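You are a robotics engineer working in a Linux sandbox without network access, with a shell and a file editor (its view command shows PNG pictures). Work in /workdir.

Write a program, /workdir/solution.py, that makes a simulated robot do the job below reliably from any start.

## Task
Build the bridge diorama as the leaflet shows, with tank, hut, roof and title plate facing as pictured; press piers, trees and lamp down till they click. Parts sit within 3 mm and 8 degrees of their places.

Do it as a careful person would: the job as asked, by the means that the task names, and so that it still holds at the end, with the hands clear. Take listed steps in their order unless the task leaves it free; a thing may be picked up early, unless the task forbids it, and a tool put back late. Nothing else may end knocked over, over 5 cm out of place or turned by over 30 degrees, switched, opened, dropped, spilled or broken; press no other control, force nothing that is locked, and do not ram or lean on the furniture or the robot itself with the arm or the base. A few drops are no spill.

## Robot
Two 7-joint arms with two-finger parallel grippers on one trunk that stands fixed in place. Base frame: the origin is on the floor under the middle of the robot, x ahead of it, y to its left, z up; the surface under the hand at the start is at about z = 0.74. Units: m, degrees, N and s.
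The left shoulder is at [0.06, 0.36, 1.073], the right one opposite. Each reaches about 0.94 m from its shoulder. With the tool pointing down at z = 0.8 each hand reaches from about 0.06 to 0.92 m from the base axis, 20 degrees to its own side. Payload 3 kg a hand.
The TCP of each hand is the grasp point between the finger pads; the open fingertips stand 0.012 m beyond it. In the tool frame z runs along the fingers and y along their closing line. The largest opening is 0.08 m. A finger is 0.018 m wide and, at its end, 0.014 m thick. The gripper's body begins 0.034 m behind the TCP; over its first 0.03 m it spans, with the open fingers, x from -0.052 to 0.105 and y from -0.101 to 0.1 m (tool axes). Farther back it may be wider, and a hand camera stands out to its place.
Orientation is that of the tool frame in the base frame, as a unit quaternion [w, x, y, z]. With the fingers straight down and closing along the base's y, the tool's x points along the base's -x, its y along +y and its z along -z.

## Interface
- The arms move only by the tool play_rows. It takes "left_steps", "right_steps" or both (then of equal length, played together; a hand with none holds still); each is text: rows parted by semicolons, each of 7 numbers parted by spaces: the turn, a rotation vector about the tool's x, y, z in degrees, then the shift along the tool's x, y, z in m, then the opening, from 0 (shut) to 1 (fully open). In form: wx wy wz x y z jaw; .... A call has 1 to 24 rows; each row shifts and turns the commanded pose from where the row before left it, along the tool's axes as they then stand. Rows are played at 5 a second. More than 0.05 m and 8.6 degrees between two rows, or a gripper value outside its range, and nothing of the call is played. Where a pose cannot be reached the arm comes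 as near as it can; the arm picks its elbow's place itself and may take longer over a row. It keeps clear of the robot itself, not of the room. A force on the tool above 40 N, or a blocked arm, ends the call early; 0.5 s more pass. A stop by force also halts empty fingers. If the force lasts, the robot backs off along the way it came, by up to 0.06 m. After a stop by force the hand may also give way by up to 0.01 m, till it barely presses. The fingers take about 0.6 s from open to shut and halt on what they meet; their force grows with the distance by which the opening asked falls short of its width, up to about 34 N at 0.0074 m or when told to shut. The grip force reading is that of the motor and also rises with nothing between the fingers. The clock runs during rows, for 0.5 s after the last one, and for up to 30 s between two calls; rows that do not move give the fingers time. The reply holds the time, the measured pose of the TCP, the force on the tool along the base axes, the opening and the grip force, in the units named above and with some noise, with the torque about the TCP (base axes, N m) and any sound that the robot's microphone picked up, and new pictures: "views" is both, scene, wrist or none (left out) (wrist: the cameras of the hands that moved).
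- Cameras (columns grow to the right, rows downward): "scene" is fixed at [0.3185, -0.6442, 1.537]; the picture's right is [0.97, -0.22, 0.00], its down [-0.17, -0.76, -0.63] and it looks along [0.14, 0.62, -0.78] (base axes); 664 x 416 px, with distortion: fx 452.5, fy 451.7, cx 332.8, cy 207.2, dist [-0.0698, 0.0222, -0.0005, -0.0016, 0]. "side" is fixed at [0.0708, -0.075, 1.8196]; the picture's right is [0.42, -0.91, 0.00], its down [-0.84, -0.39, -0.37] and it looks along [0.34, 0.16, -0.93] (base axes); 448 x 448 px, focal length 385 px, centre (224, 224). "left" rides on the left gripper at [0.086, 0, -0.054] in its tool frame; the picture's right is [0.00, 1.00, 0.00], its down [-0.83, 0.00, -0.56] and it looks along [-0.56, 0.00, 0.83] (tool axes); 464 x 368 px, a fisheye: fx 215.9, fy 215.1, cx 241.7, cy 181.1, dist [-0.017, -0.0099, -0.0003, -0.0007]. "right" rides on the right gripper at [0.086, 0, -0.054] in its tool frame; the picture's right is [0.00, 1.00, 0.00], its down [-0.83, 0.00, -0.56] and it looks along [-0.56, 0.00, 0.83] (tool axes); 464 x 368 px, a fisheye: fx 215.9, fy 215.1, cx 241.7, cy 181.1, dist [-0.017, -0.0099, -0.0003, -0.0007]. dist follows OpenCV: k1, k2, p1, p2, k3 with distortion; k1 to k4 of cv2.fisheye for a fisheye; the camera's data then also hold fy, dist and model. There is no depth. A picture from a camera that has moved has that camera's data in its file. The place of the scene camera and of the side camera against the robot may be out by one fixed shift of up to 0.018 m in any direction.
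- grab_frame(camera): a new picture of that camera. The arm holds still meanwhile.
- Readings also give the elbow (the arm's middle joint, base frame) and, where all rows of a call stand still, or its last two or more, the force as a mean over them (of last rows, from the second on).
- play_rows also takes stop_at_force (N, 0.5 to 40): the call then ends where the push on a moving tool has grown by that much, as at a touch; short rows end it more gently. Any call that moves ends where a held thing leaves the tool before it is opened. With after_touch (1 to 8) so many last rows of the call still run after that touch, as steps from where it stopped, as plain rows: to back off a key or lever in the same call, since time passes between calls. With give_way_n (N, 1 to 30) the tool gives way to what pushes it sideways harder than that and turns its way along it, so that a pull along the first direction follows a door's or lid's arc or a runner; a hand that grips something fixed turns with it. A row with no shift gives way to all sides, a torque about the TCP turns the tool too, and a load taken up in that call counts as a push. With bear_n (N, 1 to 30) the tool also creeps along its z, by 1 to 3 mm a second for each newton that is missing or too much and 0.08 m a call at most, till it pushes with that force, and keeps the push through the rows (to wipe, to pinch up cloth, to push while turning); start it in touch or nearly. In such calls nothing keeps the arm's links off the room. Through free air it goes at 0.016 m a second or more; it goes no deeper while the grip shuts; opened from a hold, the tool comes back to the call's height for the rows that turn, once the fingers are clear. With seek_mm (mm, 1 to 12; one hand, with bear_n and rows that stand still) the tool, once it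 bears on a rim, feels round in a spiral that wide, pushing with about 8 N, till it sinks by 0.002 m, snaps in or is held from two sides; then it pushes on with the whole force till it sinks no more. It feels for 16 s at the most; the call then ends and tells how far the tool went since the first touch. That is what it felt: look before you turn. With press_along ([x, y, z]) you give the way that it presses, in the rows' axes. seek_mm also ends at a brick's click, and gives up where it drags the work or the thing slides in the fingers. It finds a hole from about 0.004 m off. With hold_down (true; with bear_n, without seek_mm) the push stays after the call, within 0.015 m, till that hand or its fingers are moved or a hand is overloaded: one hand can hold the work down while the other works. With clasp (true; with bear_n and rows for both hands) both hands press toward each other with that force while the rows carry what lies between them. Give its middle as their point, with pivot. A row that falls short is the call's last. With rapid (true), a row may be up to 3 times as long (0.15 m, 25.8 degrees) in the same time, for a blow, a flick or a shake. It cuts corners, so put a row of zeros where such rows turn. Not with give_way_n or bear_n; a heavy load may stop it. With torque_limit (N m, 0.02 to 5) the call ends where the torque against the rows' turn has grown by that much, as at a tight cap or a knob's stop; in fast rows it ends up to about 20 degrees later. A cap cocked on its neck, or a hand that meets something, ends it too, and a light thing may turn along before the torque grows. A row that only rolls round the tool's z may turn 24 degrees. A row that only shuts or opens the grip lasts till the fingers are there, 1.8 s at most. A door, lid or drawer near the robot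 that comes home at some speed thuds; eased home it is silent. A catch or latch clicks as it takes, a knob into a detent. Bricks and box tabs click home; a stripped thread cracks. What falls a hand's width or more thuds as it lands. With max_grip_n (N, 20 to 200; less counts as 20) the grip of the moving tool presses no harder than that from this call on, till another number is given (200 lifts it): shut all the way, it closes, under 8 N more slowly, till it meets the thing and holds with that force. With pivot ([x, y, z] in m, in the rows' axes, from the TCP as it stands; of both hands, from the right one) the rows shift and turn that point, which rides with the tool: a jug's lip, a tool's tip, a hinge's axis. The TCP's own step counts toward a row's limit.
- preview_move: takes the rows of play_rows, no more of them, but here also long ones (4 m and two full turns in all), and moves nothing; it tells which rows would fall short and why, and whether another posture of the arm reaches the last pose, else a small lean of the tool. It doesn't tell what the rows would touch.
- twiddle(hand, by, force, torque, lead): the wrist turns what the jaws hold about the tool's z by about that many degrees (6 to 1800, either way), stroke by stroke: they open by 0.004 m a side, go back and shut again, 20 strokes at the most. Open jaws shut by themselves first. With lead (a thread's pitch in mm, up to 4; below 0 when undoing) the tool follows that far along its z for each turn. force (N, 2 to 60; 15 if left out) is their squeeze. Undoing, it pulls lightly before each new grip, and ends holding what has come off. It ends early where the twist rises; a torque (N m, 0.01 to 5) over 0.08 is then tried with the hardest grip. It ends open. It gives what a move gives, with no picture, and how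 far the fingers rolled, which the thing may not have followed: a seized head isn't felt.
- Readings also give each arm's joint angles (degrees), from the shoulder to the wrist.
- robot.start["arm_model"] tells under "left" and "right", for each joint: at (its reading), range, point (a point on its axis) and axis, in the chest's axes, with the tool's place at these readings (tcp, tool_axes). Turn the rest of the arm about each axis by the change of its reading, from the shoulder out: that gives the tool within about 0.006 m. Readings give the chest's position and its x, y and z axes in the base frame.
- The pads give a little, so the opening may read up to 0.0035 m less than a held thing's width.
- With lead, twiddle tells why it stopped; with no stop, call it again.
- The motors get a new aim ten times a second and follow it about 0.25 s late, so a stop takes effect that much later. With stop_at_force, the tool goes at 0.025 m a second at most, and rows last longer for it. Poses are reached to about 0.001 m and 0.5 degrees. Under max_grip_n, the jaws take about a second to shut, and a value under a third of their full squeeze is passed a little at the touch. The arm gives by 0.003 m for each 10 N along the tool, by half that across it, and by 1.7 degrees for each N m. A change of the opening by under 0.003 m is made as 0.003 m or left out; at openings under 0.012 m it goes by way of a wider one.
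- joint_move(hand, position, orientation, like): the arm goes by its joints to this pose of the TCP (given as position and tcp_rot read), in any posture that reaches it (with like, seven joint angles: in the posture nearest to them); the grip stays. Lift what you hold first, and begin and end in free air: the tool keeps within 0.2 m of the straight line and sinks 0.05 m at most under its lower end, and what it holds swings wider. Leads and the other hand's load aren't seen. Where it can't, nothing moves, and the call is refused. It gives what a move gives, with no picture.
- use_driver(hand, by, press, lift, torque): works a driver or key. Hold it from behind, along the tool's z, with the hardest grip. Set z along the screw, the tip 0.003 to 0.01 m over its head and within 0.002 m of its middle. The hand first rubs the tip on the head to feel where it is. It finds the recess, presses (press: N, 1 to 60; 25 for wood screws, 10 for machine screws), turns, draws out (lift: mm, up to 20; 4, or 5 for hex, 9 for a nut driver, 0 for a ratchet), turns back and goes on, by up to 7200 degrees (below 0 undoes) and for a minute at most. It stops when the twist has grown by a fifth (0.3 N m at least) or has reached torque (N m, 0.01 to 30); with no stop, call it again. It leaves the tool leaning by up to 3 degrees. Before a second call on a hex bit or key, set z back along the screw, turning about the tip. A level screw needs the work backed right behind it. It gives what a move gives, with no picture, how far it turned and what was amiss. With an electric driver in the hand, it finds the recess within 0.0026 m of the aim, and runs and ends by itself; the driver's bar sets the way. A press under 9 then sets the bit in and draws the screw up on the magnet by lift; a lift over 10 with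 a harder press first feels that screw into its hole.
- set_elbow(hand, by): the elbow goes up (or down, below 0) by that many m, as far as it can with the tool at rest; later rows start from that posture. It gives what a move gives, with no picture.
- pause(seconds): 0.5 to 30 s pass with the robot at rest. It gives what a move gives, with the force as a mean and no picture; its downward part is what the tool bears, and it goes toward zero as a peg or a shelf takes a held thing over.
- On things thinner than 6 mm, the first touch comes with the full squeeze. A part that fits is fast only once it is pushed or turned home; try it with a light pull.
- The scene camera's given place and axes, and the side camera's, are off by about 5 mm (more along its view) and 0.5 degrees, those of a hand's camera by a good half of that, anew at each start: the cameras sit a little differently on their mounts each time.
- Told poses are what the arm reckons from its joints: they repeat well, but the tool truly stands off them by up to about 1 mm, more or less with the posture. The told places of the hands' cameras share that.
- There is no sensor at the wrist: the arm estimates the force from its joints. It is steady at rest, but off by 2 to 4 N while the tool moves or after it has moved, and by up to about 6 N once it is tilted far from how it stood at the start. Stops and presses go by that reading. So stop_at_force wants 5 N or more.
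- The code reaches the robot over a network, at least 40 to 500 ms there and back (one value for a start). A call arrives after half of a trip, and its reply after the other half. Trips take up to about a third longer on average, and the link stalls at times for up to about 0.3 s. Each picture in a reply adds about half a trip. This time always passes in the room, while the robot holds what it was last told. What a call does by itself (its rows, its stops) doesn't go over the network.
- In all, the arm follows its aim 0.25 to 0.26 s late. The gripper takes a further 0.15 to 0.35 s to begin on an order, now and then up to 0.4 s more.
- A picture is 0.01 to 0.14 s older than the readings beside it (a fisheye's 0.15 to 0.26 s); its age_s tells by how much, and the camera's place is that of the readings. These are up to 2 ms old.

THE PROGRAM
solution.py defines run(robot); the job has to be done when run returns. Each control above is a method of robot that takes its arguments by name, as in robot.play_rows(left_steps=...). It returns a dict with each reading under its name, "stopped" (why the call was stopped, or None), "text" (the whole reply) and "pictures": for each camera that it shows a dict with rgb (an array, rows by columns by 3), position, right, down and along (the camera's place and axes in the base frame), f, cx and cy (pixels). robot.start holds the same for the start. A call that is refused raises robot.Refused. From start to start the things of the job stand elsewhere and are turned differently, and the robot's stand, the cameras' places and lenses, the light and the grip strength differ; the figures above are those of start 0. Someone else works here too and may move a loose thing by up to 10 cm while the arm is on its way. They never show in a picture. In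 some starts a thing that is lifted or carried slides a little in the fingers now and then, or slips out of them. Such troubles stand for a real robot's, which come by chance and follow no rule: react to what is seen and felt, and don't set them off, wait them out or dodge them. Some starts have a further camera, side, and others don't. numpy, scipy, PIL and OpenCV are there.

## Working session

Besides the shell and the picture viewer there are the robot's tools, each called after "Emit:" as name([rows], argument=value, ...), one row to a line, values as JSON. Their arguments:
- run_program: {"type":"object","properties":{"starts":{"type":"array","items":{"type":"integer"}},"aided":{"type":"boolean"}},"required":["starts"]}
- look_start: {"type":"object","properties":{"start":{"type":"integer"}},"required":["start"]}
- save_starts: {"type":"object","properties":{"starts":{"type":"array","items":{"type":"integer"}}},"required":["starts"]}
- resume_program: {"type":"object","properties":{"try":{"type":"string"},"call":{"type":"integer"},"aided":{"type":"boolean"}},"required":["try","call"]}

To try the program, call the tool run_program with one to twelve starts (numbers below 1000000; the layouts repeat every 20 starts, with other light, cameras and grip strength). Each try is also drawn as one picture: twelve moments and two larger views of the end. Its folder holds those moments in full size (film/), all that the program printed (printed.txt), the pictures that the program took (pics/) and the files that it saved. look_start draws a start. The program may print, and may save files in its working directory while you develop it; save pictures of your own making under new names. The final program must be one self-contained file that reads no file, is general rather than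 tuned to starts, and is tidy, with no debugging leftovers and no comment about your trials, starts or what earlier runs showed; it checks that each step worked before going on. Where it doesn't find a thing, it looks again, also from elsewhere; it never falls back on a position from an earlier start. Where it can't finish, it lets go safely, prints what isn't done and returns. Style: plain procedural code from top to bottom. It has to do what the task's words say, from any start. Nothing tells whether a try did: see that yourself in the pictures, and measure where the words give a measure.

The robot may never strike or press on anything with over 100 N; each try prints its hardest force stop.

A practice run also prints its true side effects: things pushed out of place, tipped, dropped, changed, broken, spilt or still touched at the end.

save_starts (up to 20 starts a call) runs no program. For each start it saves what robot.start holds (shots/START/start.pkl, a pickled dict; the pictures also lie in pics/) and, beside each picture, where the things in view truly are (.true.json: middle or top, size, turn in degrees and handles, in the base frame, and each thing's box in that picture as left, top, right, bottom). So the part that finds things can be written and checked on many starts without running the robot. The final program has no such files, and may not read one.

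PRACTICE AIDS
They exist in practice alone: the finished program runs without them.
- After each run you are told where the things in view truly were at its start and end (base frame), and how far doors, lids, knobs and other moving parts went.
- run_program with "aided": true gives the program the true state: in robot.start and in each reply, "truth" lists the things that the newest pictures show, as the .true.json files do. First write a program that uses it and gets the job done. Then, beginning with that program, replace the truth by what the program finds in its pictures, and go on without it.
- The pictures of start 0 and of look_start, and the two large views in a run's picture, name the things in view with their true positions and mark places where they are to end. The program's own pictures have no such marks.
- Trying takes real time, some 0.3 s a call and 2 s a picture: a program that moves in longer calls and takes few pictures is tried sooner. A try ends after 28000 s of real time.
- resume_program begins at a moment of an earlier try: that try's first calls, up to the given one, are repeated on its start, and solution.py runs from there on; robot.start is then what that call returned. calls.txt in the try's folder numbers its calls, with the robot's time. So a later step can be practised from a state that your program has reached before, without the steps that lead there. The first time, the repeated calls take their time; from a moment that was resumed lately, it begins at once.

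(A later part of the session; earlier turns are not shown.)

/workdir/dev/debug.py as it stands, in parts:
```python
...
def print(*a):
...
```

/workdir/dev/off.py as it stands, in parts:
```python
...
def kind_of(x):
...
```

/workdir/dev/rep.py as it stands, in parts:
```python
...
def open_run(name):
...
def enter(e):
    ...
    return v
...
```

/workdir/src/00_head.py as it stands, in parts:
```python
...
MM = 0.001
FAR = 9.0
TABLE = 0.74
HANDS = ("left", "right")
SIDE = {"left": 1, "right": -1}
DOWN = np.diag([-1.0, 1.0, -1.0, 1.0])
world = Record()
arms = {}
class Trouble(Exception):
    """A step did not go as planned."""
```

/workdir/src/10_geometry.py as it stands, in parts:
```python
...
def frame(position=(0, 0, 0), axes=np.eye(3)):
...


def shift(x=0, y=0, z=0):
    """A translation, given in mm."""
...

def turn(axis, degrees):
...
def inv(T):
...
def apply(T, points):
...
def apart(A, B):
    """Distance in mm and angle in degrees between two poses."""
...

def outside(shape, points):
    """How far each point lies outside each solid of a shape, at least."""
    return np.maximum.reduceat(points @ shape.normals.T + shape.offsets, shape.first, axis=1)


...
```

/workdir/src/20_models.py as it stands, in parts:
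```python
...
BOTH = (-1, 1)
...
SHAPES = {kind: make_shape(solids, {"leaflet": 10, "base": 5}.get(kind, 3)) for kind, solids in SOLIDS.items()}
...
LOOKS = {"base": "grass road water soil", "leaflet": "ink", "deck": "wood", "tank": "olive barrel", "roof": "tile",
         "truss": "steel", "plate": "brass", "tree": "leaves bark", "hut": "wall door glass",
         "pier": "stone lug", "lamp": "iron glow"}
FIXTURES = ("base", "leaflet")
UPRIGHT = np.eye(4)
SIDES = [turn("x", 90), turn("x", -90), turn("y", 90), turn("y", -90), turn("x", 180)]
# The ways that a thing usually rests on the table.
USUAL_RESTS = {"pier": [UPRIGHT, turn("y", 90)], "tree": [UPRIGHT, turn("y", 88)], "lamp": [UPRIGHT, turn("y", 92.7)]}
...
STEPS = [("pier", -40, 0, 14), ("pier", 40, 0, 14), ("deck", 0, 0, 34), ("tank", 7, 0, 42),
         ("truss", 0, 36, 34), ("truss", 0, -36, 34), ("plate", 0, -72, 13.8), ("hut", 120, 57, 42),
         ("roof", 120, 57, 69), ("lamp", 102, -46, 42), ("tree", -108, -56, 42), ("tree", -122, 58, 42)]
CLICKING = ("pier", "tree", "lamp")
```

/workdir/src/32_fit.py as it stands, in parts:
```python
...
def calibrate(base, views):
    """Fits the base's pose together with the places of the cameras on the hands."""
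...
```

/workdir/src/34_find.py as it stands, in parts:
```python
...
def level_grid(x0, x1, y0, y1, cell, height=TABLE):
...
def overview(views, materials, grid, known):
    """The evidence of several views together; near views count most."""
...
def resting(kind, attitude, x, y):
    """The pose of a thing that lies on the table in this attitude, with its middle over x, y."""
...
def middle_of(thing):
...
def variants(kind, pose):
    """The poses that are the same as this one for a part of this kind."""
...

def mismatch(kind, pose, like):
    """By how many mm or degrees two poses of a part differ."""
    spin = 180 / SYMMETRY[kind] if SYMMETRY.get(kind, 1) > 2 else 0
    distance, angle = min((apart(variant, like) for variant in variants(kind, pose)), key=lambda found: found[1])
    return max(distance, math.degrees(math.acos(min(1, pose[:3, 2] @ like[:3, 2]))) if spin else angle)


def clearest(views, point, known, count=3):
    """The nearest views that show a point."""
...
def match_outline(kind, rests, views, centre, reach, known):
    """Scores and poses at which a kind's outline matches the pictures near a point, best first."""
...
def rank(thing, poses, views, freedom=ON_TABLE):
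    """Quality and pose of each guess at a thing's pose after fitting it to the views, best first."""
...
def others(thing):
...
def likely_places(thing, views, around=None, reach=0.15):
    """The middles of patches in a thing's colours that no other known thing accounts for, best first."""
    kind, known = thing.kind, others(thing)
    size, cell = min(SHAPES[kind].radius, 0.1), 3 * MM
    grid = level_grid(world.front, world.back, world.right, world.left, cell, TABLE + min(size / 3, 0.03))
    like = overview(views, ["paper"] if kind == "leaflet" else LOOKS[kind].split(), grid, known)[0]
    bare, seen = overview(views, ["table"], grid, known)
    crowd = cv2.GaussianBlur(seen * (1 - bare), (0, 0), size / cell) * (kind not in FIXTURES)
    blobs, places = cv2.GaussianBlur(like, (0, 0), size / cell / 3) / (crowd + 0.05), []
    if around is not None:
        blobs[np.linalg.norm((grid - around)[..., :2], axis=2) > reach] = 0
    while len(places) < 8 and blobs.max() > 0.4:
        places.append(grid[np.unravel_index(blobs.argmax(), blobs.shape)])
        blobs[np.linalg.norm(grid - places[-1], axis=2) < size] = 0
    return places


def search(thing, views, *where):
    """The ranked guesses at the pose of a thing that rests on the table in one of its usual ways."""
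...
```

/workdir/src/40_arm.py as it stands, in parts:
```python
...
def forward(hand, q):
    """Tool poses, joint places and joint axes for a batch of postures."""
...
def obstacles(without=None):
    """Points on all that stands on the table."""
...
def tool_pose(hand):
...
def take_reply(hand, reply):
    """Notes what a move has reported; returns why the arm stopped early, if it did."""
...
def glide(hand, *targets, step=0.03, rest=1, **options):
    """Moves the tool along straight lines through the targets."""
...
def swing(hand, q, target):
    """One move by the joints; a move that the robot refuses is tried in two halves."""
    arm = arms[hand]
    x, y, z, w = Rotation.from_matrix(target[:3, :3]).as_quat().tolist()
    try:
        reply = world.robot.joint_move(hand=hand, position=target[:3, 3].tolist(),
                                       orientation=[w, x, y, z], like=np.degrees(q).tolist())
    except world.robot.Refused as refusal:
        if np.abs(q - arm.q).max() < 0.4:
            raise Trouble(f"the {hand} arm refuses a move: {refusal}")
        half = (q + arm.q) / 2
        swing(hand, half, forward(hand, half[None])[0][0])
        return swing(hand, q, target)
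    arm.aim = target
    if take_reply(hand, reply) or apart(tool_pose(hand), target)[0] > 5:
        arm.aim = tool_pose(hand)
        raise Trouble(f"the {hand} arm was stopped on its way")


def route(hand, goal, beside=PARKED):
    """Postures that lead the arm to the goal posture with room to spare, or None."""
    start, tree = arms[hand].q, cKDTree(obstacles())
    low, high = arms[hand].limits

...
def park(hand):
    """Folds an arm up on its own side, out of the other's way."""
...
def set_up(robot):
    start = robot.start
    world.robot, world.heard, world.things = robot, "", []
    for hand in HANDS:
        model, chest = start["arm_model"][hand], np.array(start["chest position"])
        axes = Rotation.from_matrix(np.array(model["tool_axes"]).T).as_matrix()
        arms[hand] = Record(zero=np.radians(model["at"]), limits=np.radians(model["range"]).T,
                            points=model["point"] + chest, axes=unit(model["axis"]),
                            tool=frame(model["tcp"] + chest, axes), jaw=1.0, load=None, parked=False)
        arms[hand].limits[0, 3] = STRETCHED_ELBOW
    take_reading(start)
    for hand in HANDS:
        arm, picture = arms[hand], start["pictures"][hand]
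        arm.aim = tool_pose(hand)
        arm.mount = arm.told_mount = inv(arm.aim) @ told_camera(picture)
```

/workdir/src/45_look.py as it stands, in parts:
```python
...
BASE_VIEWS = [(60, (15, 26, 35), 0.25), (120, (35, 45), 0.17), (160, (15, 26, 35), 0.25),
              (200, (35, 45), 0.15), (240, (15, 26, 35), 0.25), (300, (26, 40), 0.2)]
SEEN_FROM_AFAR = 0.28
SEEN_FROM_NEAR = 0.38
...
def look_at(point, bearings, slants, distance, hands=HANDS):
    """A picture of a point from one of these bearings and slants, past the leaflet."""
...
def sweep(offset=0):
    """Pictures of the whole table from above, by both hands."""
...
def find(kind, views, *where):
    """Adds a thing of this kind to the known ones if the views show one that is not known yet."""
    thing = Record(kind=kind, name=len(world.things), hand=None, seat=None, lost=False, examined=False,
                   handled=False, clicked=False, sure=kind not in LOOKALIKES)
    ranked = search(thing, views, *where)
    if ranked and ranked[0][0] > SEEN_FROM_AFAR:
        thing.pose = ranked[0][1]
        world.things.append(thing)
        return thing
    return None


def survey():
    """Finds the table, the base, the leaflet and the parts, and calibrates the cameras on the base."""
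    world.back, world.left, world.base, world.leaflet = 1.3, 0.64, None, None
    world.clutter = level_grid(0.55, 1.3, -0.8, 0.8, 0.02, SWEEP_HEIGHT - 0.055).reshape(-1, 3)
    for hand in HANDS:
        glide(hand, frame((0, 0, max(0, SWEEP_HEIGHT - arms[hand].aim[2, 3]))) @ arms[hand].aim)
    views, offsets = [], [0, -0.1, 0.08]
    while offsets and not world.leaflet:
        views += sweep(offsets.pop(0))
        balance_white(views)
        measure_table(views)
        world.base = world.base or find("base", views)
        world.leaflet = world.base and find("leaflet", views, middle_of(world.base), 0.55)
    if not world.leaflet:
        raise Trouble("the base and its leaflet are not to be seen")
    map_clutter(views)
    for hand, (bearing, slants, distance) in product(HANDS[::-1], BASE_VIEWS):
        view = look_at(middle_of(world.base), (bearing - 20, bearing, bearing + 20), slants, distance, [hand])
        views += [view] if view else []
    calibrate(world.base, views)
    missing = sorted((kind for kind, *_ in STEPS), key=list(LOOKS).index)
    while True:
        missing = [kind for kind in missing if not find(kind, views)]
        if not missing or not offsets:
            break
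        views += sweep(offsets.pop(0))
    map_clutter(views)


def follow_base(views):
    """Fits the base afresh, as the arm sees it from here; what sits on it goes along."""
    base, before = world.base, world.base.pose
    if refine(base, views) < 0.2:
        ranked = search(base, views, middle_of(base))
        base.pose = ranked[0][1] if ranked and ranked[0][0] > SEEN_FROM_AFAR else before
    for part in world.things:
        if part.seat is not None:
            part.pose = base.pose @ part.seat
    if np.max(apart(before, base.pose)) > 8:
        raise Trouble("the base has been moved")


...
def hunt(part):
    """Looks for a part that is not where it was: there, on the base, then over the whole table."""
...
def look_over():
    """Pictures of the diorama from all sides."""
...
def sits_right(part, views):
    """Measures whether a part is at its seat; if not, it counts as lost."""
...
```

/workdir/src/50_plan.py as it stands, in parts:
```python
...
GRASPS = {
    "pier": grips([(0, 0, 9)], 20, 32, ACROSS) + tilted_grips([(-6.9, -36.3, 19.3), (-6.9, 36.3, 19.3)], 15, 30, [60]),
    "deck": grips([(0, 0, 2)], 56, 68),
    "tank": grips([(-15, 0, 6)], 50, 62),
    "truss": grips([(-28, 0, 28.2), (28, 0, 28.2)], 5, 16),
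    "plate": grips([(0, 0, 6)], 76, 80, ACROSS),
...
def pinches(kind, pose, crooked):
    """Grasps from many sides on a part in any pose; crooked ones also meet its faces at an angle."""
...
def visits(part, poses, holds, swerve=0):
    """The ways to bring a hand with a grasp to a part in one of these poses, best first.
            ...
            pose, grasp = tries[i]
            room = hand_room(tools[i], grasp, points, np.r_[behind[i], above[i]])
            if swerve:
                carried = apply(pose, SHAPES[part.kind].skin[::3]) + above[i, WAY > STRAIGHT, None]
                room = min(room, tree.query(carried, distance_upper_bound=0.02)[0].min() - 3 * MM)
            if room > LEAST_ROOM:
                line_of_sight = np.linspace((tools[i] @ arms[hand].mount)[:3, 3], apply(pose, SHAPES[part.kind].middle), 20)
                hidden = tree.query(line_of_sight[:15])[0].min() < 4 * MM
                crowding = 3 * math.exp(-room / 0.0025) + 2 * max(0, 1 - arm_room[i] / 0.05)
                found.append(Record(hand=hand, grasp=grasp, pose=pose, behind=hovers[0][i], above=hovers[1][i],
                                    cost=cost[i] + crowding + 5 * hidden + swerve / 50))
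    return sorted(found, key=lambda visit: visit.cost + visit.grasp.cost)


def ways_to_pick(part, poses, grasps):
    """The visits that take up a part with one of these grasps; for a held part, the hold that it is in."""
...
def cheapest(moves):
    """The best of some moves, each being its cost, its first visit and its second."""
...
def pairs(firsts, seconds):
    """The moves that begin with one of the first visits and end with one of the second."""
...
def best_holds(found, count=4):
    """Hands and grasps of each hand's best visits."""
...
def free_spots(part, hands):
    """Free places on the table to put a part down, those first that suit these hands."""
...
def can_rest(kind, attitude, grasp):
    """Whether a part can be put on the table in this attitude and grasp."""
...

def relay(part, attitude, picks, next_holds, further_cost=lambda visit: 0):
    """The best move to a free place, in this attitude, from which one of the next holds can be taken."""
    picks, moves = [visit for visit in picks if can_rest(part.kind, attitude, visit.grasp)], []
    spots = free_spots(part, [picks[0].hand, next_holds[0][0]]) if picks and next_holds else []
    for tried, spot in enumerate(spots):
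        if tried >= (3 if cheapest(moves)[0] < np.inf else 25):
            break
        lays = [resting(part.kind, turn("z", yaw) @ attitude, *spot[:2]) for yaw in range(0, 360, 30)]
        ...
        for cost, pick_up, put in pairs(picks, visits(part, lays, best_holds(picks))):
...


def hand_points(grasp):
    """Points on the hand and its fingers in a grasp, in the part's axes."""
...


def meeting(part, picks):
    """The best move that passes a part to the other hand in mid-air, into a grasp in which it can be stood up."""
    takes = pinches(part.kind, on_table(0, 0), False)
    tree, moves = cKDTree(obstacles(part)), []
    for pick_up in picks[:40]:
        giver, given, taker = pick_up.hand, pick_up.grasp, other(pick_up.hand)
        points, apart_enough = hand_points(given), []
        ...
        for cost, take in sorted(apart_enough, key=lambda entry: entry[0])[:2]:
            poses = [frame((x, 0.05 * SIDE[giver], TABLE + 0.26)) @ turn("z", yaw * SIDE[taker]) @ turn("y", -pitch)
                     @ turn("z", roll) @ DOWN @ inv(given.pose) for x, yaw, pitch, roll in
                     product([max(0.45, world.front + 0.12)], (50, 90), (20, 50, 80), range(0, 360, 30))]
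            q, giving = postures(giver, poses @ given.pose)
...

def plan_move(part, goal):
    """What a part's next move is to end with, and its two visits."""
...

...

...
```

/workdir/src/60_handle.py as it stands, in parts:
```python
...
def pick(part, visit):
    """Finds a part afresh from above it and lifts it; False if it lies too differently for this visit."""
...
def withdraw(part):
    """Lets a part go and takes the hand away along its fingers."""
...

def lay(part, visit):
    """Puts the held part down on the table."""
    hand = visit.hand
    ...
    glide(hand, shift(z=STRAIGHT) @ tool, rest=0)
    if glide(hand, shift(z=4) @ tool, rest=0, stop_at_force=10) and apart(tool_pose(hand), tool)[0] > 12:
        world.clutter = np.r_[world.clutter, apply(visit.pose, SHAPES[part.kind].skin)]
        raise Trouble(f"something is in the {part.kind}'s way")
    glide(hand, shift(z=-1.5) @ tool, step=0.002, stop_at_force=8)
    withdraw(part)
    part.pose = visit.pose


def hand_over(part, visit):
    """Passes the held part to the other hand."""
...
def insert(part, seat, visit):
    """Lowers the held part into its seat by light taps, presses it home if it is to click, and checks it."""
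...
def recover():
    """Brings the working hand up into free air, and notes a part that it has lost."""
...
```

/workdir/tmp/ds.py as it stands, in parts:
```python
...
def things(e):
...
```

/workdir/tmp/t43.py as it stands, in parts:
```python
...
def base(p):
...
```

```bash
cd /workdir && cp -r src src_bak3 && cat > tmp/t56.py <<'E'
exec(open('/workdir/dev/rep.py').read())
import sys
RUNS=sys.argv[1:] or sorted(x.split('/')[-2] for x in glob.glob('/workdir/runs/*/dbg.pkl') if int(x.split('/')[-2][:3])>=16)
for r in RUNS:
    log=open_run(r); sv=[e for e in log if 'survey' in e['stack']]
    vs=[enter(e) for e in sv]; enter(log[len(sv)]); world.things=world.things[:2]
    for h in HANDS: arms[h].load=None
    tr={}
    for e in sv:
        for x in e['truth']:
            if kind_of(x): tr[tuple(x['centre'])]=x
    out=[]; t=time.time()
    for kind in sorted((kind for kind, *_ in STEPS), key=list(LOOKS).index):
        th=Record(kind=kind,name=len(world.things),hand=None,seat=None,lost=False,examined=False)
        rk=search(th,vs)
        if not rk: out.append(kind+' NONE'); continue
        th.pose=rk[0][1]; world.things.append(th)
        def err(T): return min(np.linalg.norm(np.array(x['centre'])-apply(T,SHAPES[kind].middle)) for x in tr.values() if kind_of(x)==kind)*1000
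        wrong=max([q for q,T in rk if err(T)>30],default=0)
        out.append(f"{kind} {rk[0][0]:.2f}"+(f"/{wrong:.2f}" if wrong else '')+(f" ERR{err(th.pose):.0f}" if err(th.pose)>5 else ''))
    far=max((math.hypot(*x['centre'][:2]),min(math.dist(x['centre'][:2],(.06,s*.36)) for s in BOTH)) for x in tr.values() if kind_of(x) not in FIXTURES)
    print(r,' '.join(out),np.round(far,2),min(x['centre'][1] for x in tr.values() if kind_of(x) not in FIXTURES),round(time.time()-t),flush=True)
E
export OMP_NUM_THREADS=1 OPENBLAS_NUM_THREADS=1; (python3 tmp/t56.py $(cd runs; ls -d 016*) > tmp/o1.txt &  python3 tmp/t56.py $(cd runs; ls -d 017*) > tmp/o2.txt; wait); cat tmp/o1.txt tmp/o2.txt
```

```text
016_start0 deck 0.61 tank 0.64/0.58 roof 0.56 truss 0.44/0.40 truss 0.39 plate 0.49 tree 0.67/0.27 tree 0.54 hut 0.64 pier 0.75 pier 0.69 lamp 0.61 [0.76 0.58] -0.346 32
016_start11 deck 0.63 tank 0.68/0.62 roof 0.64 truss 0.47 truss 0.45/0.35 plate 0.59 tree 0.72 tree 0.67 hut 0.62 pier 0.75 pier 0.74 lamp 0.60/0.22 [0.75 0.51] -0.272 29
016_start12 deck 0.61 tank 0.62/0.57 roof 0.50 truss 0.46 truss 0.43 plate 0.62 tree 0.69 tree 0.60 hut 0.46 pier 0.77 pier 0.72 lamp 0.52/0.23 [0.84 0.73] -0.374 32
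016_start13 deck 0.65 tank 0.66/0.54 roof 0.60 truss 0.55 truss 0.55 plate 0.57 tree 0.63 tree 0.62 hut 0.68 pier 0.78 pier 0.76 lamp 0.64 [0.73 0.49] -0.313 30
016_start14 deck 0.63 tank 0.66/0.61 roof 0.69 truss 0.45 truss 0.45 plate 0.73 tree 0.64 tree 0.58 hut 0.66 pier 0.75 pier 0.66 lamp 0.59/0.32 [0.76 0.58] -0.468 31
016_start15 deck 0.57 tank 0.62/0.59 roof 0.61 truss 0.47 ERR8 truss 0.40 plate 0.64 tree 0.66 tree 0.53 hut 0.52 pier 0.76 pier 0.72 lamp 0.51 [0.92 0.77] -0.387 31
016_start16 deck 0.63 tank 0.73/0.58 roof 0.63 truss 0.53 truss 0.49 plate 0.72 tree 0.66 tree 0.57 hut 0.48 pier 0.78 pier 0.75 lamp 0.64 [0.7  0.52] -0.407 32
016_start17 deck 0.65 tank 0.69/0.60 roof 0.61 truss 0.47 truss 0.45 plate 0.55 tree 0.69 tree 0.66 hut 0.65 pier 0.76 pier 0.74 lamp 0.68 [0.76 0.52] -0.276 32
016_start18 deck 0.68 tank 0.64/0.61 roof 0.66 truss 0.58 truss 0.42 plate 0.44 tree 0.62 tree 0.52 hut 0.63 pier 0.73 pier 0.67 lamp 0.67/0.52 [0.75 0.57] -0.335 30
016_start19 deck 0.66 tank 0.65/0.55 roof 0.60 truss 0.49 truss 0.53 plate 0.71 tree 0.68 tree 0.66 hut 0.72 pier 0.78 pier 0.72 lamp 0.59/0.42 [0.93 0.8 ] -0.393 31
016_start5 deck 0.60 tank 0.67/0.59 roof 0.64 truss 0.55 truss 0.41 plate 0.71 tree 0.57 tree 0.55 hut 0.57 pier 0.69 pier 0.62 lamp 0.44/0.28 [0.92 0.88] -0.362 32
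016_start8 deck 0.54 tank 0.63/0.54 roof 0.61 truss 0.45 truss 0.43 plate 0.50 tree 0.65 tree 0.61 hut 0.69 pier 0.73 pier 0.68 lamp 0.62 [0.81 0.66] -0.461 31
017_start21 deck 0.69 tank 0.62/0.55 roof 0.55 truss 0.43 truss 0.38 plate 0.58 tree 0.64 tree 0.61 hut 0.49 pier 0.76 pier 0.70 lamp 0.59/0.12 [0.93 0.8 ] -0.438 33
017_start22 deck 0.67 tank 0.69/0.64 roof 0.56 truss 0.49 truss 0.45 plate 0.63 tree 0.64 tree 0.62 hut 0.61 pier 0.75 pier 0.73 lamp 0.60/0.37 [0.86 0.68] -0.341 35
017_start23 deck 0.73 tank 0.69/0.60 roof 0.66 truss 0.46 truss 0.39 plate 0.63 tree 0.65 tree 0.64 hut 0.70/0.35 pier 0.79 pier 0.69 lamp 0.63 [0.7  0.59] -0.502 33
017_start24 deck 0.71/0.53 tank 0.73/0.65 roof 0.63 truss 0.59 truss 0.46 plate 0.73 tree 0.66 tree 0.60 hut 0.31/0.31 ERR470 pier 0.74 pier 0.71 lamp 0.63 [0.86 0.74] -0.458 38
017_start26 deck 0.70 tank 0.61/0.54 roof 0.60 truss 0.49 truss 0.41 plate 0.63 tree 0.63 tree 0.60 hut 0.46 pier 0.76 pier 0.70 lamp 0.54/0.34 [0.78 0.57] -0.321 34
017_start27 deck 0.68 tank 0.70/0.60 roof 0.55 truss 0.55 truss 0.54 plate 0.46 tree 0.69 tree 0.67 hut 0.48/0.35 pier 0.79 pier 0.74 lamp 0.57/0.40 [0.69 0.51] -0.359 37
017_start29 deck 0.67 tank 0.71 roof 0.65 truss 0.54 truss 0.43 plate 0.70 tree 0.67 tree 0.56 hut 0.76 pier 0.76 pier 0.72 lamp 0.63/0.43 [0.77 0.6 ] -0.432 35
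017_start31 deck 0.65 tank 0.65/0.59 roof 0.60 truss 0.50 truss 0.47 plate 0.68 tree 0.66 tree 0.62 hut 0.61 pier 0.75 pier 0.72 lamp 0.55/0.31 [0.75 0.51] -0.271 33
017_start34 deck 0.58 tank 0.69/0.64 roof 0.60 truss 0.40 truss 0.41 plate 0.70 tree 0.69 tree 0.56 hut 0.68 pier 0.73 pier 0.67 lamp 0.62 [0.76 0.58] -0.468 32
017_start35 deck 0.69 tank 0.72 roof 0.61 truss 0.48 truss 0.42 plate 0.71 tree 0.63 tree 0.62 hut 0.32/0.32 ERR366 pier 0.71 pier 0.69 lamp 0.62/0.36 [0.92 0.77] -0.387 34
017_start37 deck 0.68 tank 0.69/0.60 roof 0.54 truss 0.47/0.32 truss 0.46 plate 0.55 tree 0.67/0.10 tree 0.60/0.10 hut 0.61 pier 0.78 pier 0.76 lamp 0.70 [0.76 0.52] -0.276 34
017_start38 deck 0.68 tank 0.69/0.58 roof 0.67 truss 0.55 truss 0.47 plate 0.65 tree 0.67 tree 0.63 hut 0.72 pier 0.78 pier 0.77 lamp 0.66/0.45 [0.75 0.57] -0.335 35
```

```bash
cd /workdir && cat > tmp/t57.py <<'E'
exec(open('/workdir/dev/rep.py').read())
ims=[]
for r,at in (('017_start24',(.794,-.274)),('017_start35',(.834,-.387))):
    log=open_run(r); sv=[e for e in log if 'survey' in e['stack']]
    vs=[enter(e) for e in sv]; enter(log[len(sv)])
    for h in HANDS: arms[h].load=None
    th=[t for t in world.things if t.kind=='hut'][0]; world.things=world.things[:th.name]
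    known=others(th); kind='hut'
    for c in likely_places(th,vs):
        near=clearest(vs,c,known)
        f=match_outline(kind,[UPRIGHT],near,c,0.7*SHAPES[kind].radius,known) if near else []
        print(c*1000,len(near),[round(float(s),2) for s,_ in f[:2]],[round(q,2) for q,_ in rank(th,[p for _,p in f[:4]],near)])
    size,cell=SHAPES[kind].radius,3*MM
    grid = level_grid(world.front, world.back, world.right, world.left, cell, TABLE + min(size / 3, 0.03))
    like = overview(vs,LOOKS[kind].split(), grid, known)[0]; bare, seen = overview(vs, ["table"], grid, known)
    crowd = cv2.GaussianBlur(seen * (1 - bare), (0, 0), size / cell); blobs= cv2.GaussianBlur(like, (0, 0), size / cell / 3) / (crowd + 0.05)
    print(blobs[int((at[0]-world.front)/cell),int((at[1]-world.right)/cell)],blobs.max())
    ims.append(np.hstack([like,1-bare,blobs/3])[::-1,:])
cv2.imwrite('tmp/a.png',np.clip(np.vstack([i[:,:min(j.shape[1] for j in ims)] for i in ims])*255,0,255).astype(np.uint8))
E
python3 tmp/t57.py
```

```text
[ 518.   -204.    750.23] 3 [0.14, 0.14] [0.22, 0.19, 0.18, 0.17]
[431.   114.   750.23] 3 [0.34, 0.34] [0.27, 0.26, 0.23, 0.22]
[422.    54.   750.23] 3 [0.31, 0.31] [0.2, 0.19, 0.19, 0.18]
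[404.   231.   750.23] 3 [0.43, 0.43] [0.31, 0.29, 0.26, 0.26]
[404.   291.   750.23] 3 [0.38, 0.38] [0.27, 0.26, 0.23, 0.22]
[ 482.   -240.    750.23] 3 [0.12, 0.12] [0.2, 0.17, 0.16, 0.15]
[ 767.   -750.    750.23] 3 [0.31, 0.31] [0.31, 0.31, 0.26, 0.26]
[ 917.   -750.    750.23] 2 [0.36, 0.36] [0.26, 0.26, 0.23, 0.23]
1.7914355 2.5663676
[629.   228.   750.23] 3 [0.36, 0.36] [0.24, 0.23, 0.22, 0.21]
[ 728.   -369.    750.23] 3 [0.12, 0.12] [0.16, 0.15, 0.14, 0.13]
[695.   234.   750.23] 3 [0.42, 0.42] [0.3, 0.27, 0.24, 0.23]
[464.   378.   750.23] 3 [0.33, 0.33] [0.31, 0.3, 0.27, 0.26]
[407.   384.   750.23] 3 [0.28, 0.28] [0.27, 0.27, 0.25, 0.24]
[ 764.   -750.    750.23] 3 [0.23, 0.23] [0.26, 0.25, 0.22, 0.22]
[ 914.   -750.    750.23] 2 [0.37, 0.37] [0.32, 0.31, 0.27, 0.26]
[662.   231.   750.23] 3 [0.46, 0.46] [0.27, 0.23, 0.23, 0.22]
1.7880656 2.2536073
```

View /workdir/tmp/a.png

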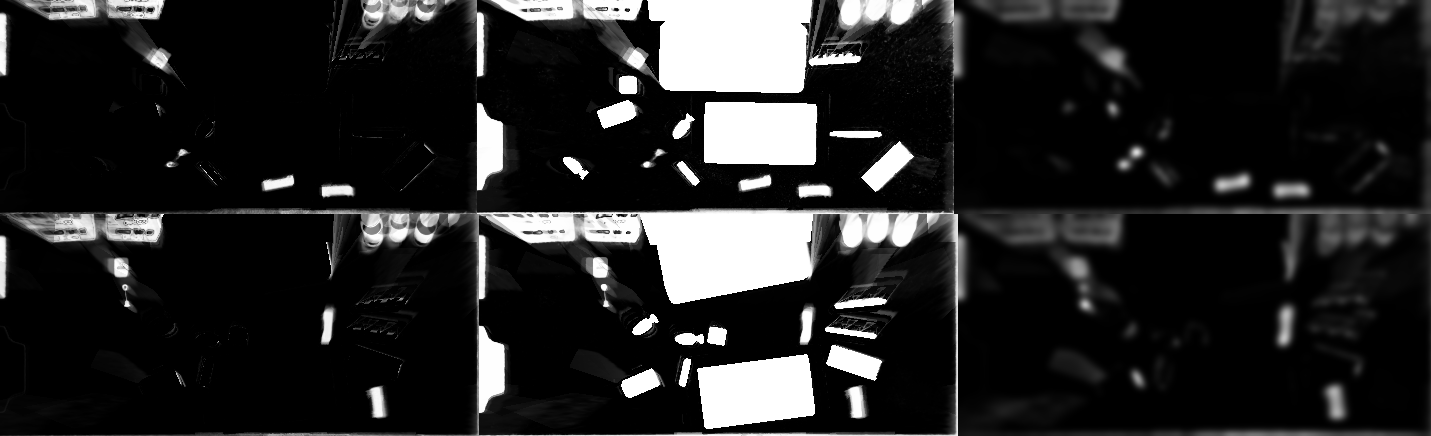

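```bash
cd /workdir && python3 - <<'E'
import re
def sub(f,a,b,n=1):
    s=open(f).read(); assert s.count(a)>=1,(f,a); assert n!=1 or s.count(a)==1,(f,a,s.count(a)); open(f,'w').write(s.replace(a,b))
# models
sub('src/20_models.py','''"tree": "leaves bark", "hut": "wall door glass",
         "pier": "stone lug", "lamp": "iron glow"}''','''"tree": "leaves bark", "pier": "stone lug",
         "hut": "wall door glass", "lamp": "iron glow"}''')
sub('src/20_models.py','''SIDES = [turn("x", 90), turn("x", -90), turn("y", 90), turn("y", -90), turn("x", 180)]\n''','')
sub('src/10_geometry.py','''def outside(shape, points):''','''def stable_attitudes(shape):
    """The attitudes in which a shape lies still on a table."""
    planes = np.unique(ConvexHull(shape.vertices).equations.round(5), axis=0)
    depths = -(planes[:, :3] @ shape.skin.mean(0) + planes[:, 3])
    steady = (depths / np.maximum(planes[:, :3] @ planes[:, :3].T, 1e-6)).min(1) > depths - 1e-6
    return [frame(axes=Rotation.align_vectors((0, 0, -1), normal)[0].as_matrix()) for normal in planes[steady, :3]]


def outside(shape, points):''')
# finding
sub('src/34_find.py','''    if around is not None:
        blobs[np.linalg.norm((grid - around)[..., :2], axis=2) > reach] = 0
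    while len(places) < 8 and''','''    centre, reach = ((0, 0, 0), WORKSPACE) if around is None else (around, reach)
    blobs[np.linalg.norm((grid - centre)[..., :2], axis=2) > reach] = 0
    while len(places) < 10 and''')
sub('src/00_head.py','TABLE = 0.74\n','TABLE = 0.74\nWORKSPACE = 1.02\n')
sub('src/45_look.py','SEEN_FROM_AFAR = 0.28','SEEN_FROM_AFAR = 0.34')
sub('src/45_look.py','''    for hand, (bearing, slants, distance) in product(HANDS[::-1], BASE_VIEWS):
        view = look_at(middle_of(world.base), (bearing - 20, bearing, bearing + 20), slants, distance, [hand])
        views += [view] if view else []
    calibrate(world.base, views)
''','''    near = [look_at(middle_of(world.base), (bearing - 20, bearing, bearing + 20), slants, distance, [hand])
            for hand, (bearing, slants, distance) in product(HANDS[::-1], BASE_VIEWS)]
    near = [view for view in near if view]
    views += near
    calibrate(world.base, views)
    world.base.pose = rank(world.base, both_ways(world.base.pose), near)[0][1]
    calibrate(world.base, views)
''')
sub('src/45_look.py','''        base.pose = ranked[0][1] if ranked and ranked[0][0] > SEEN_FROM_AFAR else before
''','''        found = ranked[0][1] if ranked and ranked[0][0] > SEEN_FROM_AFAR else before
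        base.pose = min(both_ways(found), key=lambda pose: apart(pose, before)[1])
''')
sub('src/34_find.py','''def mismatch(kind''','''def both_ways(pose):
    return [pose, pose @ turn("z", 180)]


def mismatch(kind''')
sub('src/45_look.py','handled=False, clicked=False','setbacks=0, handled=False, clicked=False')
# arm
sub('src/40_arm.py','''    """One move by the joints; a move that the robot refuses is tried in two halves."""''','''    """One move by the joints; a move that the robot refuses is made in two halves or, if short, straight."""''')
sub('src/40_arm.py','''    except world.robot.Refused as refusal:
        if np.abs(q - arm.q).max() < 0.4:
            raise Trouble(f"the {hand} arm refuses a move: {refusal}")
        half = (q + arm.q) / 2
        swing(hand, half, forward(hand, half[None])[0][0])
        return swing(hand, q, target)
    arm.aim = target
    if take_reply(hand, reply) or apart(tool_pose(hand), target)[0] > 5:
''','''        arm.aim = target
        stopped = take_reply(hand, reply)
    except world.robot.Refused:
        if np.abs(q - arm.q).max() > 0.4:
            half = (q + arm.q) / 2
            swing(hand, half, forward(hand, half[None])[0][0])
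            return swing(hand, q, target)
        stopped = glide(hand, target)
    if stopped or apart(tool_pose(hand), target)[0] > 5:
''')
# planning
sub('src/50_plan.py','[(-28, 0, 28.2), (28, 0, 28.2)]','[(-38, 0, 28.2), (38, 0, 28.2)]')
sub('src/50_plan.py','''                crowding = 3 * math.exp(-room / 0.0025) + 2 * max(0, 1 - arm_room[i] / 0.05)
''','''                crowding = 3 * math.exp(-room / 0.0025) + 2 * max(0, 1 - arm_room[i] / 0.05)
                variety = max(0, part.setbacks - 1) * world.dice.random()
''')
sub('src/50_plan.py','5 * hidden + swerve / 50))','5 * hidden + swerve / 50 + variety))')
sub('src/40_arm.py','''    world.robot, world.heard, world.things = robot, "", []''','''    world.robot, world.heard, world.things, world.dice = robot, "", [], np.random.default_rng(0)''')
s=open('src/50_plan.py').read()
a=s.index('def relay('); b=s.index('def hand_points(')
s=s[:a]+'''def all_yaws(part, attitude, spot):
    return [resting(part.kind, turn("z", yaw) @ attitude, *spot[:2]) for yaw in range(0, 360, 30)]


def relay(part, attitude, picks, next_holds, further_cost=lambda visit: 0):
    """The best move to a free place, in this attitude, from which one of the next holds can be taken."""
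    picks, moves = [visit for visit in picks if can_rest(part.kind, attitude, visit.grasp)], []
    spots = free_spots(part, [picks[0].hand, next_holds[0][0]]) if picks and next_holds else []
    for tried, spot in enumerate(spots):
        if tried >= (3 if cheapest(moves)[0] < np.inf else 25):
            break
        lays = all_yaws(part, attitude, spot)
        alike = [variants(part.kind, lay)[:1 if attitude is UPRIGHT else None] for lay in lays]
        onward = visits(part, sum(alike, []), next_holds)
        for cost, pick_up, put in pairs(picks, visits(part, lays, best_holds(picks))):
            same = variants(part.kind, put.pose)
            cost += min([visit.cost + further_cost(visit) for visit in onward
                         if np.abs(same - visit.pose).max((1, 2)).min() < 1e-4], default=np.inf)
            moves.append((cost, pick_up, put))
    return cheapest(moves)


def set_aside(part, picks):
    """The best move to a free place, in whatever attitude suits the grasp."""
    moves, attitudes = [], stable_attitudes(SHAPES[part.kind])
    for pick_up, spot in product(picks[:30], list(free_spots(part, HANDS))[:6]):
        attitude = min(attitudes, key=lambda rest: (rest @ pick_up.grasp.pose)[2, 2]
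                       - can_rest(part.kind, rest, pick_up.grasp))
        moves += pairs([pick_up], visits(part, all_yaws(part, attitude, spot), [(pick_up.hand, pick_up.grasp)]))[:1]
        if len(moves) == 4:
            break
    return cheapest(moves)


'''+s[b:]
s=s.replace('''    tree, moves = cKDTree(obstacles(part)), []
    for pick_up in picks[:40]:''','''    tree, moves = cKDTree(obstacles(part)), []
    spots = list(free_spots(part, HANDS))[:3]
    for pick_up in picks[:40] if spots else []:''')
s=s.replace('''            poses = [frame((x, 0.05 * SIDE[giver], TABLE + 0.26)) @ turn("z", yaw * SIDE[taker]) @ turn("y", -pitch)
                     @ turn("z", roll) @ DOWN @ inv(given.pose) for x, yaw, pitch, roll in
                     product([max(0.45, world.front + 0.12)], (50, 90), (20, 50, 80), range(0, 360, 30))]''','''            poses = [shift(z=240) @ frame(spot) @ turn("z", yaw * SIDE[taker]) @ turn("y", -pitch)
                     @ turn("z", roll) @ DOWN @ inv(given.pose)
                     for spot, yaw, pitch, roll in product(spots, (50, 90), (20, 50, 80), range(0, 360, 30))]''')
a=s.index('def plan_move(')
s=s[:a]+'''def move_options(part, goal):
    """The best move of each sort toward a goal, the simplest sort first: its ending, a surcharge and the move."""
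    kind, grasps = part.kind, GRASPS[part.kind]
    finals = visits(part, variants(kind, goal), [hold for hold in product(HANDS, grasps) if hold[1].final])
    if not finals:
        return
    least = finals[0].cost + finals[0].grasp.cost

    def stand(picks):
        return relay(part, UPRIGHT, picks, best_holds(finals),
                     lambda visit: cheapest(pairs([visit], finals))[0] - visit.cost - least)

    picks = ways_to_pick(part, variants(kind, part.pose), grasps)
    cost, pick_up, put = cheapest(pairs(picks, finals))
    yield "insert", 0, (cost - least, pick_up, put)
    yield "lay", 2, stand(picks)
    picks = ways_to_pick(part, [part.pose], pinches(kind, part.pose, False))
    yield "lay", 3, stand(picks)
    for rest in USUAL_RESTS.get(kind, [])[1:] if picks else []:
        lying = min(variants(kind, rest), key=lambda attitude: (attitude @ picks[0].grasp.pose)[2, 2])
        standing_holds = [hold for hold in product(HANDS, grasps) if can_rest(kind, UPRIGHT, hold[1])]
        yield "lay", 4, relay(part, lying, picks, standing_holds)
    if not part.hand:
        yield "pass", 7, meeting(part, picks)
    yield "aside", 16, set_aside(part, picks)
    yield "aside", 20, set_aside(part, ways_to_pick(part, [part.pose], pinches(kind, part.pose, True)))


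def plan_move(part, goal):
    """What a part's next move is to end with, and its two visits."""
    least, plan = np.inf, (None, None, None)
    for ending, surcharge, (cost, pick_up, put) in move_options(part, goal):
        if cost + surcharge < least:
            least, plan = cost + surcharge, (ending, pick_up, put)
        if least < surcharge + 4:
            break
    return plan
'''
open('src/50_plan.py','w').write(s)
# handling
sub('src/60_handle.py','''def lay(part, visit):
    """Puts the held part down on the table."""''','''def lay(part, visit, any_way=False):
    """Puts the held part down on the table; if any way will do, it has to be looked at afterwards."""''')
sub('src/60_handle.py','''    if glide(hand, shift(z=4) @ tool, rest=0, stop_at_force=10) and apart(tool_pose(hand), tool)[0] > 12:
        world.clutter = np.r_[world.clutter, apply(visit.pose, SHAPES[part.kind].skin)]
        raise Trouble(f"something is in the {part.kind}'s way")
    glide(hand, shift(z=-1.5) @ tool, step=0.002, stop_at_force=8)
    withdraw(part)
    part.pose = visit.pose
''','''    touched = glide(hand, shift(z=4) @ tool, rest=0, stop_at_force=10)
    if touched and not any_way and apart(tool_pose(hand), tool)[0] > 12:
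        world.clutter = np.r_[world.clutter, apply(visit.pose, SHAPES[part.kind].skin)]
        raise Trouble(f"something is in the {part.kind}'s way")
    if not (touched and any_way):
        glide(hand, shift(z=-1.5) @ tool, step=0.002, stop_at_force=8)
    withdraw(part)
    part.pose, part.lost = visit.pose, any_way
''')
E
grep -n "distrust_grasp" -A3 src/60_handle.py | head -20; cat tmp/t21.py
```

```text
29:def distrust_grasp(part):
30-    """Makes a held part go by way of the table, where it is taken afresh."""
31-    part.grasp = Record(**{**vars(part.grasp), "final": False})
32-
--
188:        distrust_grasp(part)
189-        raise Trouble(f"the {part.kind} does not go into its place")
190-    part.clicked = part.kind in CLICKING and press(hand, unloaded)
191-    if push(hand) - unloaded > 6:
__name__='x'; exec(open('/workdir/tmp/t20.py').read())
def run_plan(part,goal):
    o=''
    for _ in range(5):
        t0=time.process_time(); how,a,b=plan_move(part,goal); dt=time.process_time()-t0
        if not how: return o+' !!!FAIL'
        if how=='pass':
            o+=f' {a.hand[0]}{a.cost:.1f}/g{a.grasp.cost:.1f}w{a.grasp.width:.0f} PASS w{b.taker.grasp.width:.0f}({dt:.0f}s)'; part.pose=b.pose; part.hand=b.taker.hand; part.grasp=b.taker.grasp; continue
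        tilt=math.degrees(math.acos(min(1,-(b.pose@b.grasp.pose)[2,2])))
        sp=not any(a.grasp is g for g in GRASPS[part.kind])
        o+=f' {a.hand[0]}{a.cost:.1f}{"/P%.1f"%a.grasp.cost if sp else ""}>{b.cost:.1f}t{tilt:.0f}'+(f'({dt:.0f}s)' if dt>4 else ''); part.pose=b.pose
        for post in ([] if part.hand else [a.behind,a.above])+[b.above,b.behind]:
            arms[a.hand].q=PARKED.copy(); 
            if route(a.hand,post[0]) is None: o+='!noroute'
        part.hand=None
        if how=='insert': return o
    return o+' !!!LOOP'
if sys.argv[0].endswith('t21.py'):
  for s in map(int,sys.argv[1:]):
    surveyed(s); out=[str(s)]; t0=time.process_time()
    for kind,*at in STEPS:
        goal=world.base.pose@shift(*at)
        part=min([t for t in world.things if t.kind==kind and t.seat is None],key=lambda t:np.linalg.norm(middle_of(t)-goal[:3,3]))
        o=run_plan(part,goal)
        part.pose=goal; part.seat=shift(*at); out.append(kind+o)
    print(' | '.join(out),f'{time.process_time()-t0:.0f}s',flush=True)
```

```bash
cd /workdir && cat > src/70_job.py <<'E'

# ---------------------------------------------------------------- the job

def next_part(kind, seat):
    """The part to work on for a seat: one that is under way, else the nearest; looks for it if need be."""
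    loose = [thing for thing in world.things if thing.kind == kind and thing.seat is None]
    loose = loose or [thing for thing in [find(kind, sweep())] if thing]
    if not loose:
        raise Trouble(f"a {kind} is not to be seen")
    goal = (world.base.pose @ seat)[:3, 3]
    return min(loose, key=lambda part: (not part.hand, not part.handled, math.dist(middle_of(part), goal)))


def advance(part, seat):
    """Makes a part's next move toward its seat."""
    part.handled = True
    if part.lost:
        hunt(part)
    ending, pick_up, put = plan_move(part, world.base.pose @ seat)
    if not ending:
        part.lost = not part.hand
        raise Trouble(f"no hand can bring the {part.kind} to its place")
    if not part.hand and not pick(part, pick_up):
        part.misses += 1
        part.lost = part.misses % 3 == 0
    elif ending == "insert":
        insert(part, seat, put)
    elif ending == "pass":
        hand_over(part, put)
    else:
        lay(part, put, any_way=ending == "aside")


def fill_seat(kind, seat):
    """Moves a part, in as many moves as it takes, until it sits at a seat; returns it if it does."""
    setbacks = 0
    for _ in range(MOST_MOVES):
        world.doubt = max(0, setbacks - 1)
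        try:
            part = next_part(kind, seat)
            advance(part, seat)
            if part.seat is not None:
                return part
        except Trouble as trouble:
            print(f"Setback: {trouble}.")
            recover()
            setbacks += 1
            if setbacks == MOST_SETBACKS:
                break
    return None


def build(fitted):
    """Goes through the leaflet's steps, looks the work over and does again what is amiss."""
    for _ in range(3):
        for number, (kind, *place) in enumerate(STEPS):
            fitted[number] = fitted[number] or fill_seat(kind, shift(*place))
            if not fitted[number]:
                return
        views = look_over()
        for number, part in reversed(list(enumerate(fitted))):
            proven = part.clicked or (part.kind in BEARING and fitted[number + 1])
            if not proven and not sits_right(part, views):
                fitted[number] = None
        if all(fitted):
            return


def clear_hands():
    """Puts down what a hand still holds and folds both arms away."""
    for hand in HANDS:
        part = arms[hand].load
        put = part and set_aside(part, ways_to_pick(part, [], []))[2]
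        if put:
            lay(part, put, any_way=True)
    for hand in HANDS:
        park(hand)


def run(robot):
    set_up(robot)
    fitted = [None] * len(STEPS)
    try:
        survey()
        build(fitted)
    except Trouble as trouble:
        print(f"Stopped: {trouble}.")
    for _ in range(3):
        try:
            clear_hands()
            break
        except Trouble as trouble:
            print(f"Setback: {trouble}.")
            recover()
    undone = [kind for part, (kind, *_) in zip(fitted, STEPS) if not part]
    undone += [f"the click of a {part.kind}" for part in fitted if part and part.kind in CLICKING and not part.clicked]
    print("Not done: " + ", ".join(undone) if undone else "The diorama is built.")
E
python3 - <<'E'
def sub(f,a,b,n=1):
    s=open(f).read(); assert s.count(a)>=1,(f,a); assert n!=1 or s.count(a)==1,(f,a,s.count(a)); open(f,'w').write(s.replace(a,b))
import os; os.chdir('/workdir')
sub('src/70_job.py','''the job

def next_part''','''the job

MOST_MOVES, MOST_SETBACKS = 30, 10


def next_part''')
sub('src/45_look.py','setbacks=0, handled=False','misses=0, handled=False')
sub('src/50_plan.py','''                variety = max(0, part.setbacks - 1) * world.dice.random()
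''','''                variety = world.doubt * world.dice.random()
''')
sub('src/40_arm.py','''    world.robot, world.heard, world.things, world.dice = robot, "", [], np.random.default_rng(0)''','''    world.robot, world.heard, world.things = robot, "", []
    world.doubt, world.dice = 0, np.random.default_rng(0)''')
sub('src/20_models.py','''CLICKING = ("pier", "tree", "lamp")''','''CLICKING = ("pier", "tree", "lamp")
# Parts that bear the next one, which could not sit right without them.
BEARING = ("deck", "hut")''')
sub('src/60_handle.py','''    part.grasp = Record(**{**vars(part.grasp), "final": False})''','''    part.grasp = Record(**vars(part.grasp))''')
E
cat tmp/t20.py; ls tmp/t2*.py; grep -l SIDES tmp/*.py dev/*.py
```

```text
# offline: survey search + clutter + plan every step
exec(open('/workdir/dev/off.py').read())
import os
CAL={**pickle.load(open('/workdir/tmp/cal_0.pkl','rb')),**pickle.load(open('/workdir/tmp/cal_10.pkl','rb'))}
def surveyed(s):
    vs=open_start(s); sv=[v for v in vs if v.tag=='survey']; balance_white(sv); measure_table(sv)
    for h in HANDS: arms[h].mount=CAL[s][h]
    views=sv+[v for v in vs if v.tag=='base']; f=f'/workdir/tmp/world{s}.pkl'
    if os.path.exists(f): world.things=pickle.load(open(f,'rb'))
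    else:
        b=find('base',sv); find('leaflet',sv,middle_of(b),.55)
        for k in sorted((kind for kind, *_ in STEPS), key=list(LOOKS).index):
            if not find(k,views): print(s,'missing',k)
        pickle.dump(world.things,open(f,'wb'))
    world.base,world.leaflet=world.things[:2]; map_clutter(views); return vs
if __name__=='__main__':
  ims=[]
  for s in map(int,sys.argv[2:]):
    surveyed(s); im=np.zeros((190,340,3),np.uint8)
    def put(P,c):
        for p in P[np.argsort(P[:,2])]:
            u,v=int((.85-p[1])*200),int((1.1-p[0])*200); cv2.rectangle(im,(u,v),(u+1,v+1),c(p[2]-TABLE),-1)
    put(world.clutter,lambda z:(0,int(z*1600),255))
    for t in world.things: put(apply(t.pose,SHAPES[t.kind].skin[::3]),lambda z:(255,min(255,int(z*1600)),0))
    cv2.putText(im,str(s),(2,12),0,.5,(255,255,255)); ims.append(im)
  mont(ims,f'/workdir/tmp/{sys.argv[1]}.png',4,1)
tmp/t2.py
tmp/t20.py
tmp/t21.py
tmp/t22.py
tmp/t23.py
tmp/t24.py
tmp/t2b.py
```

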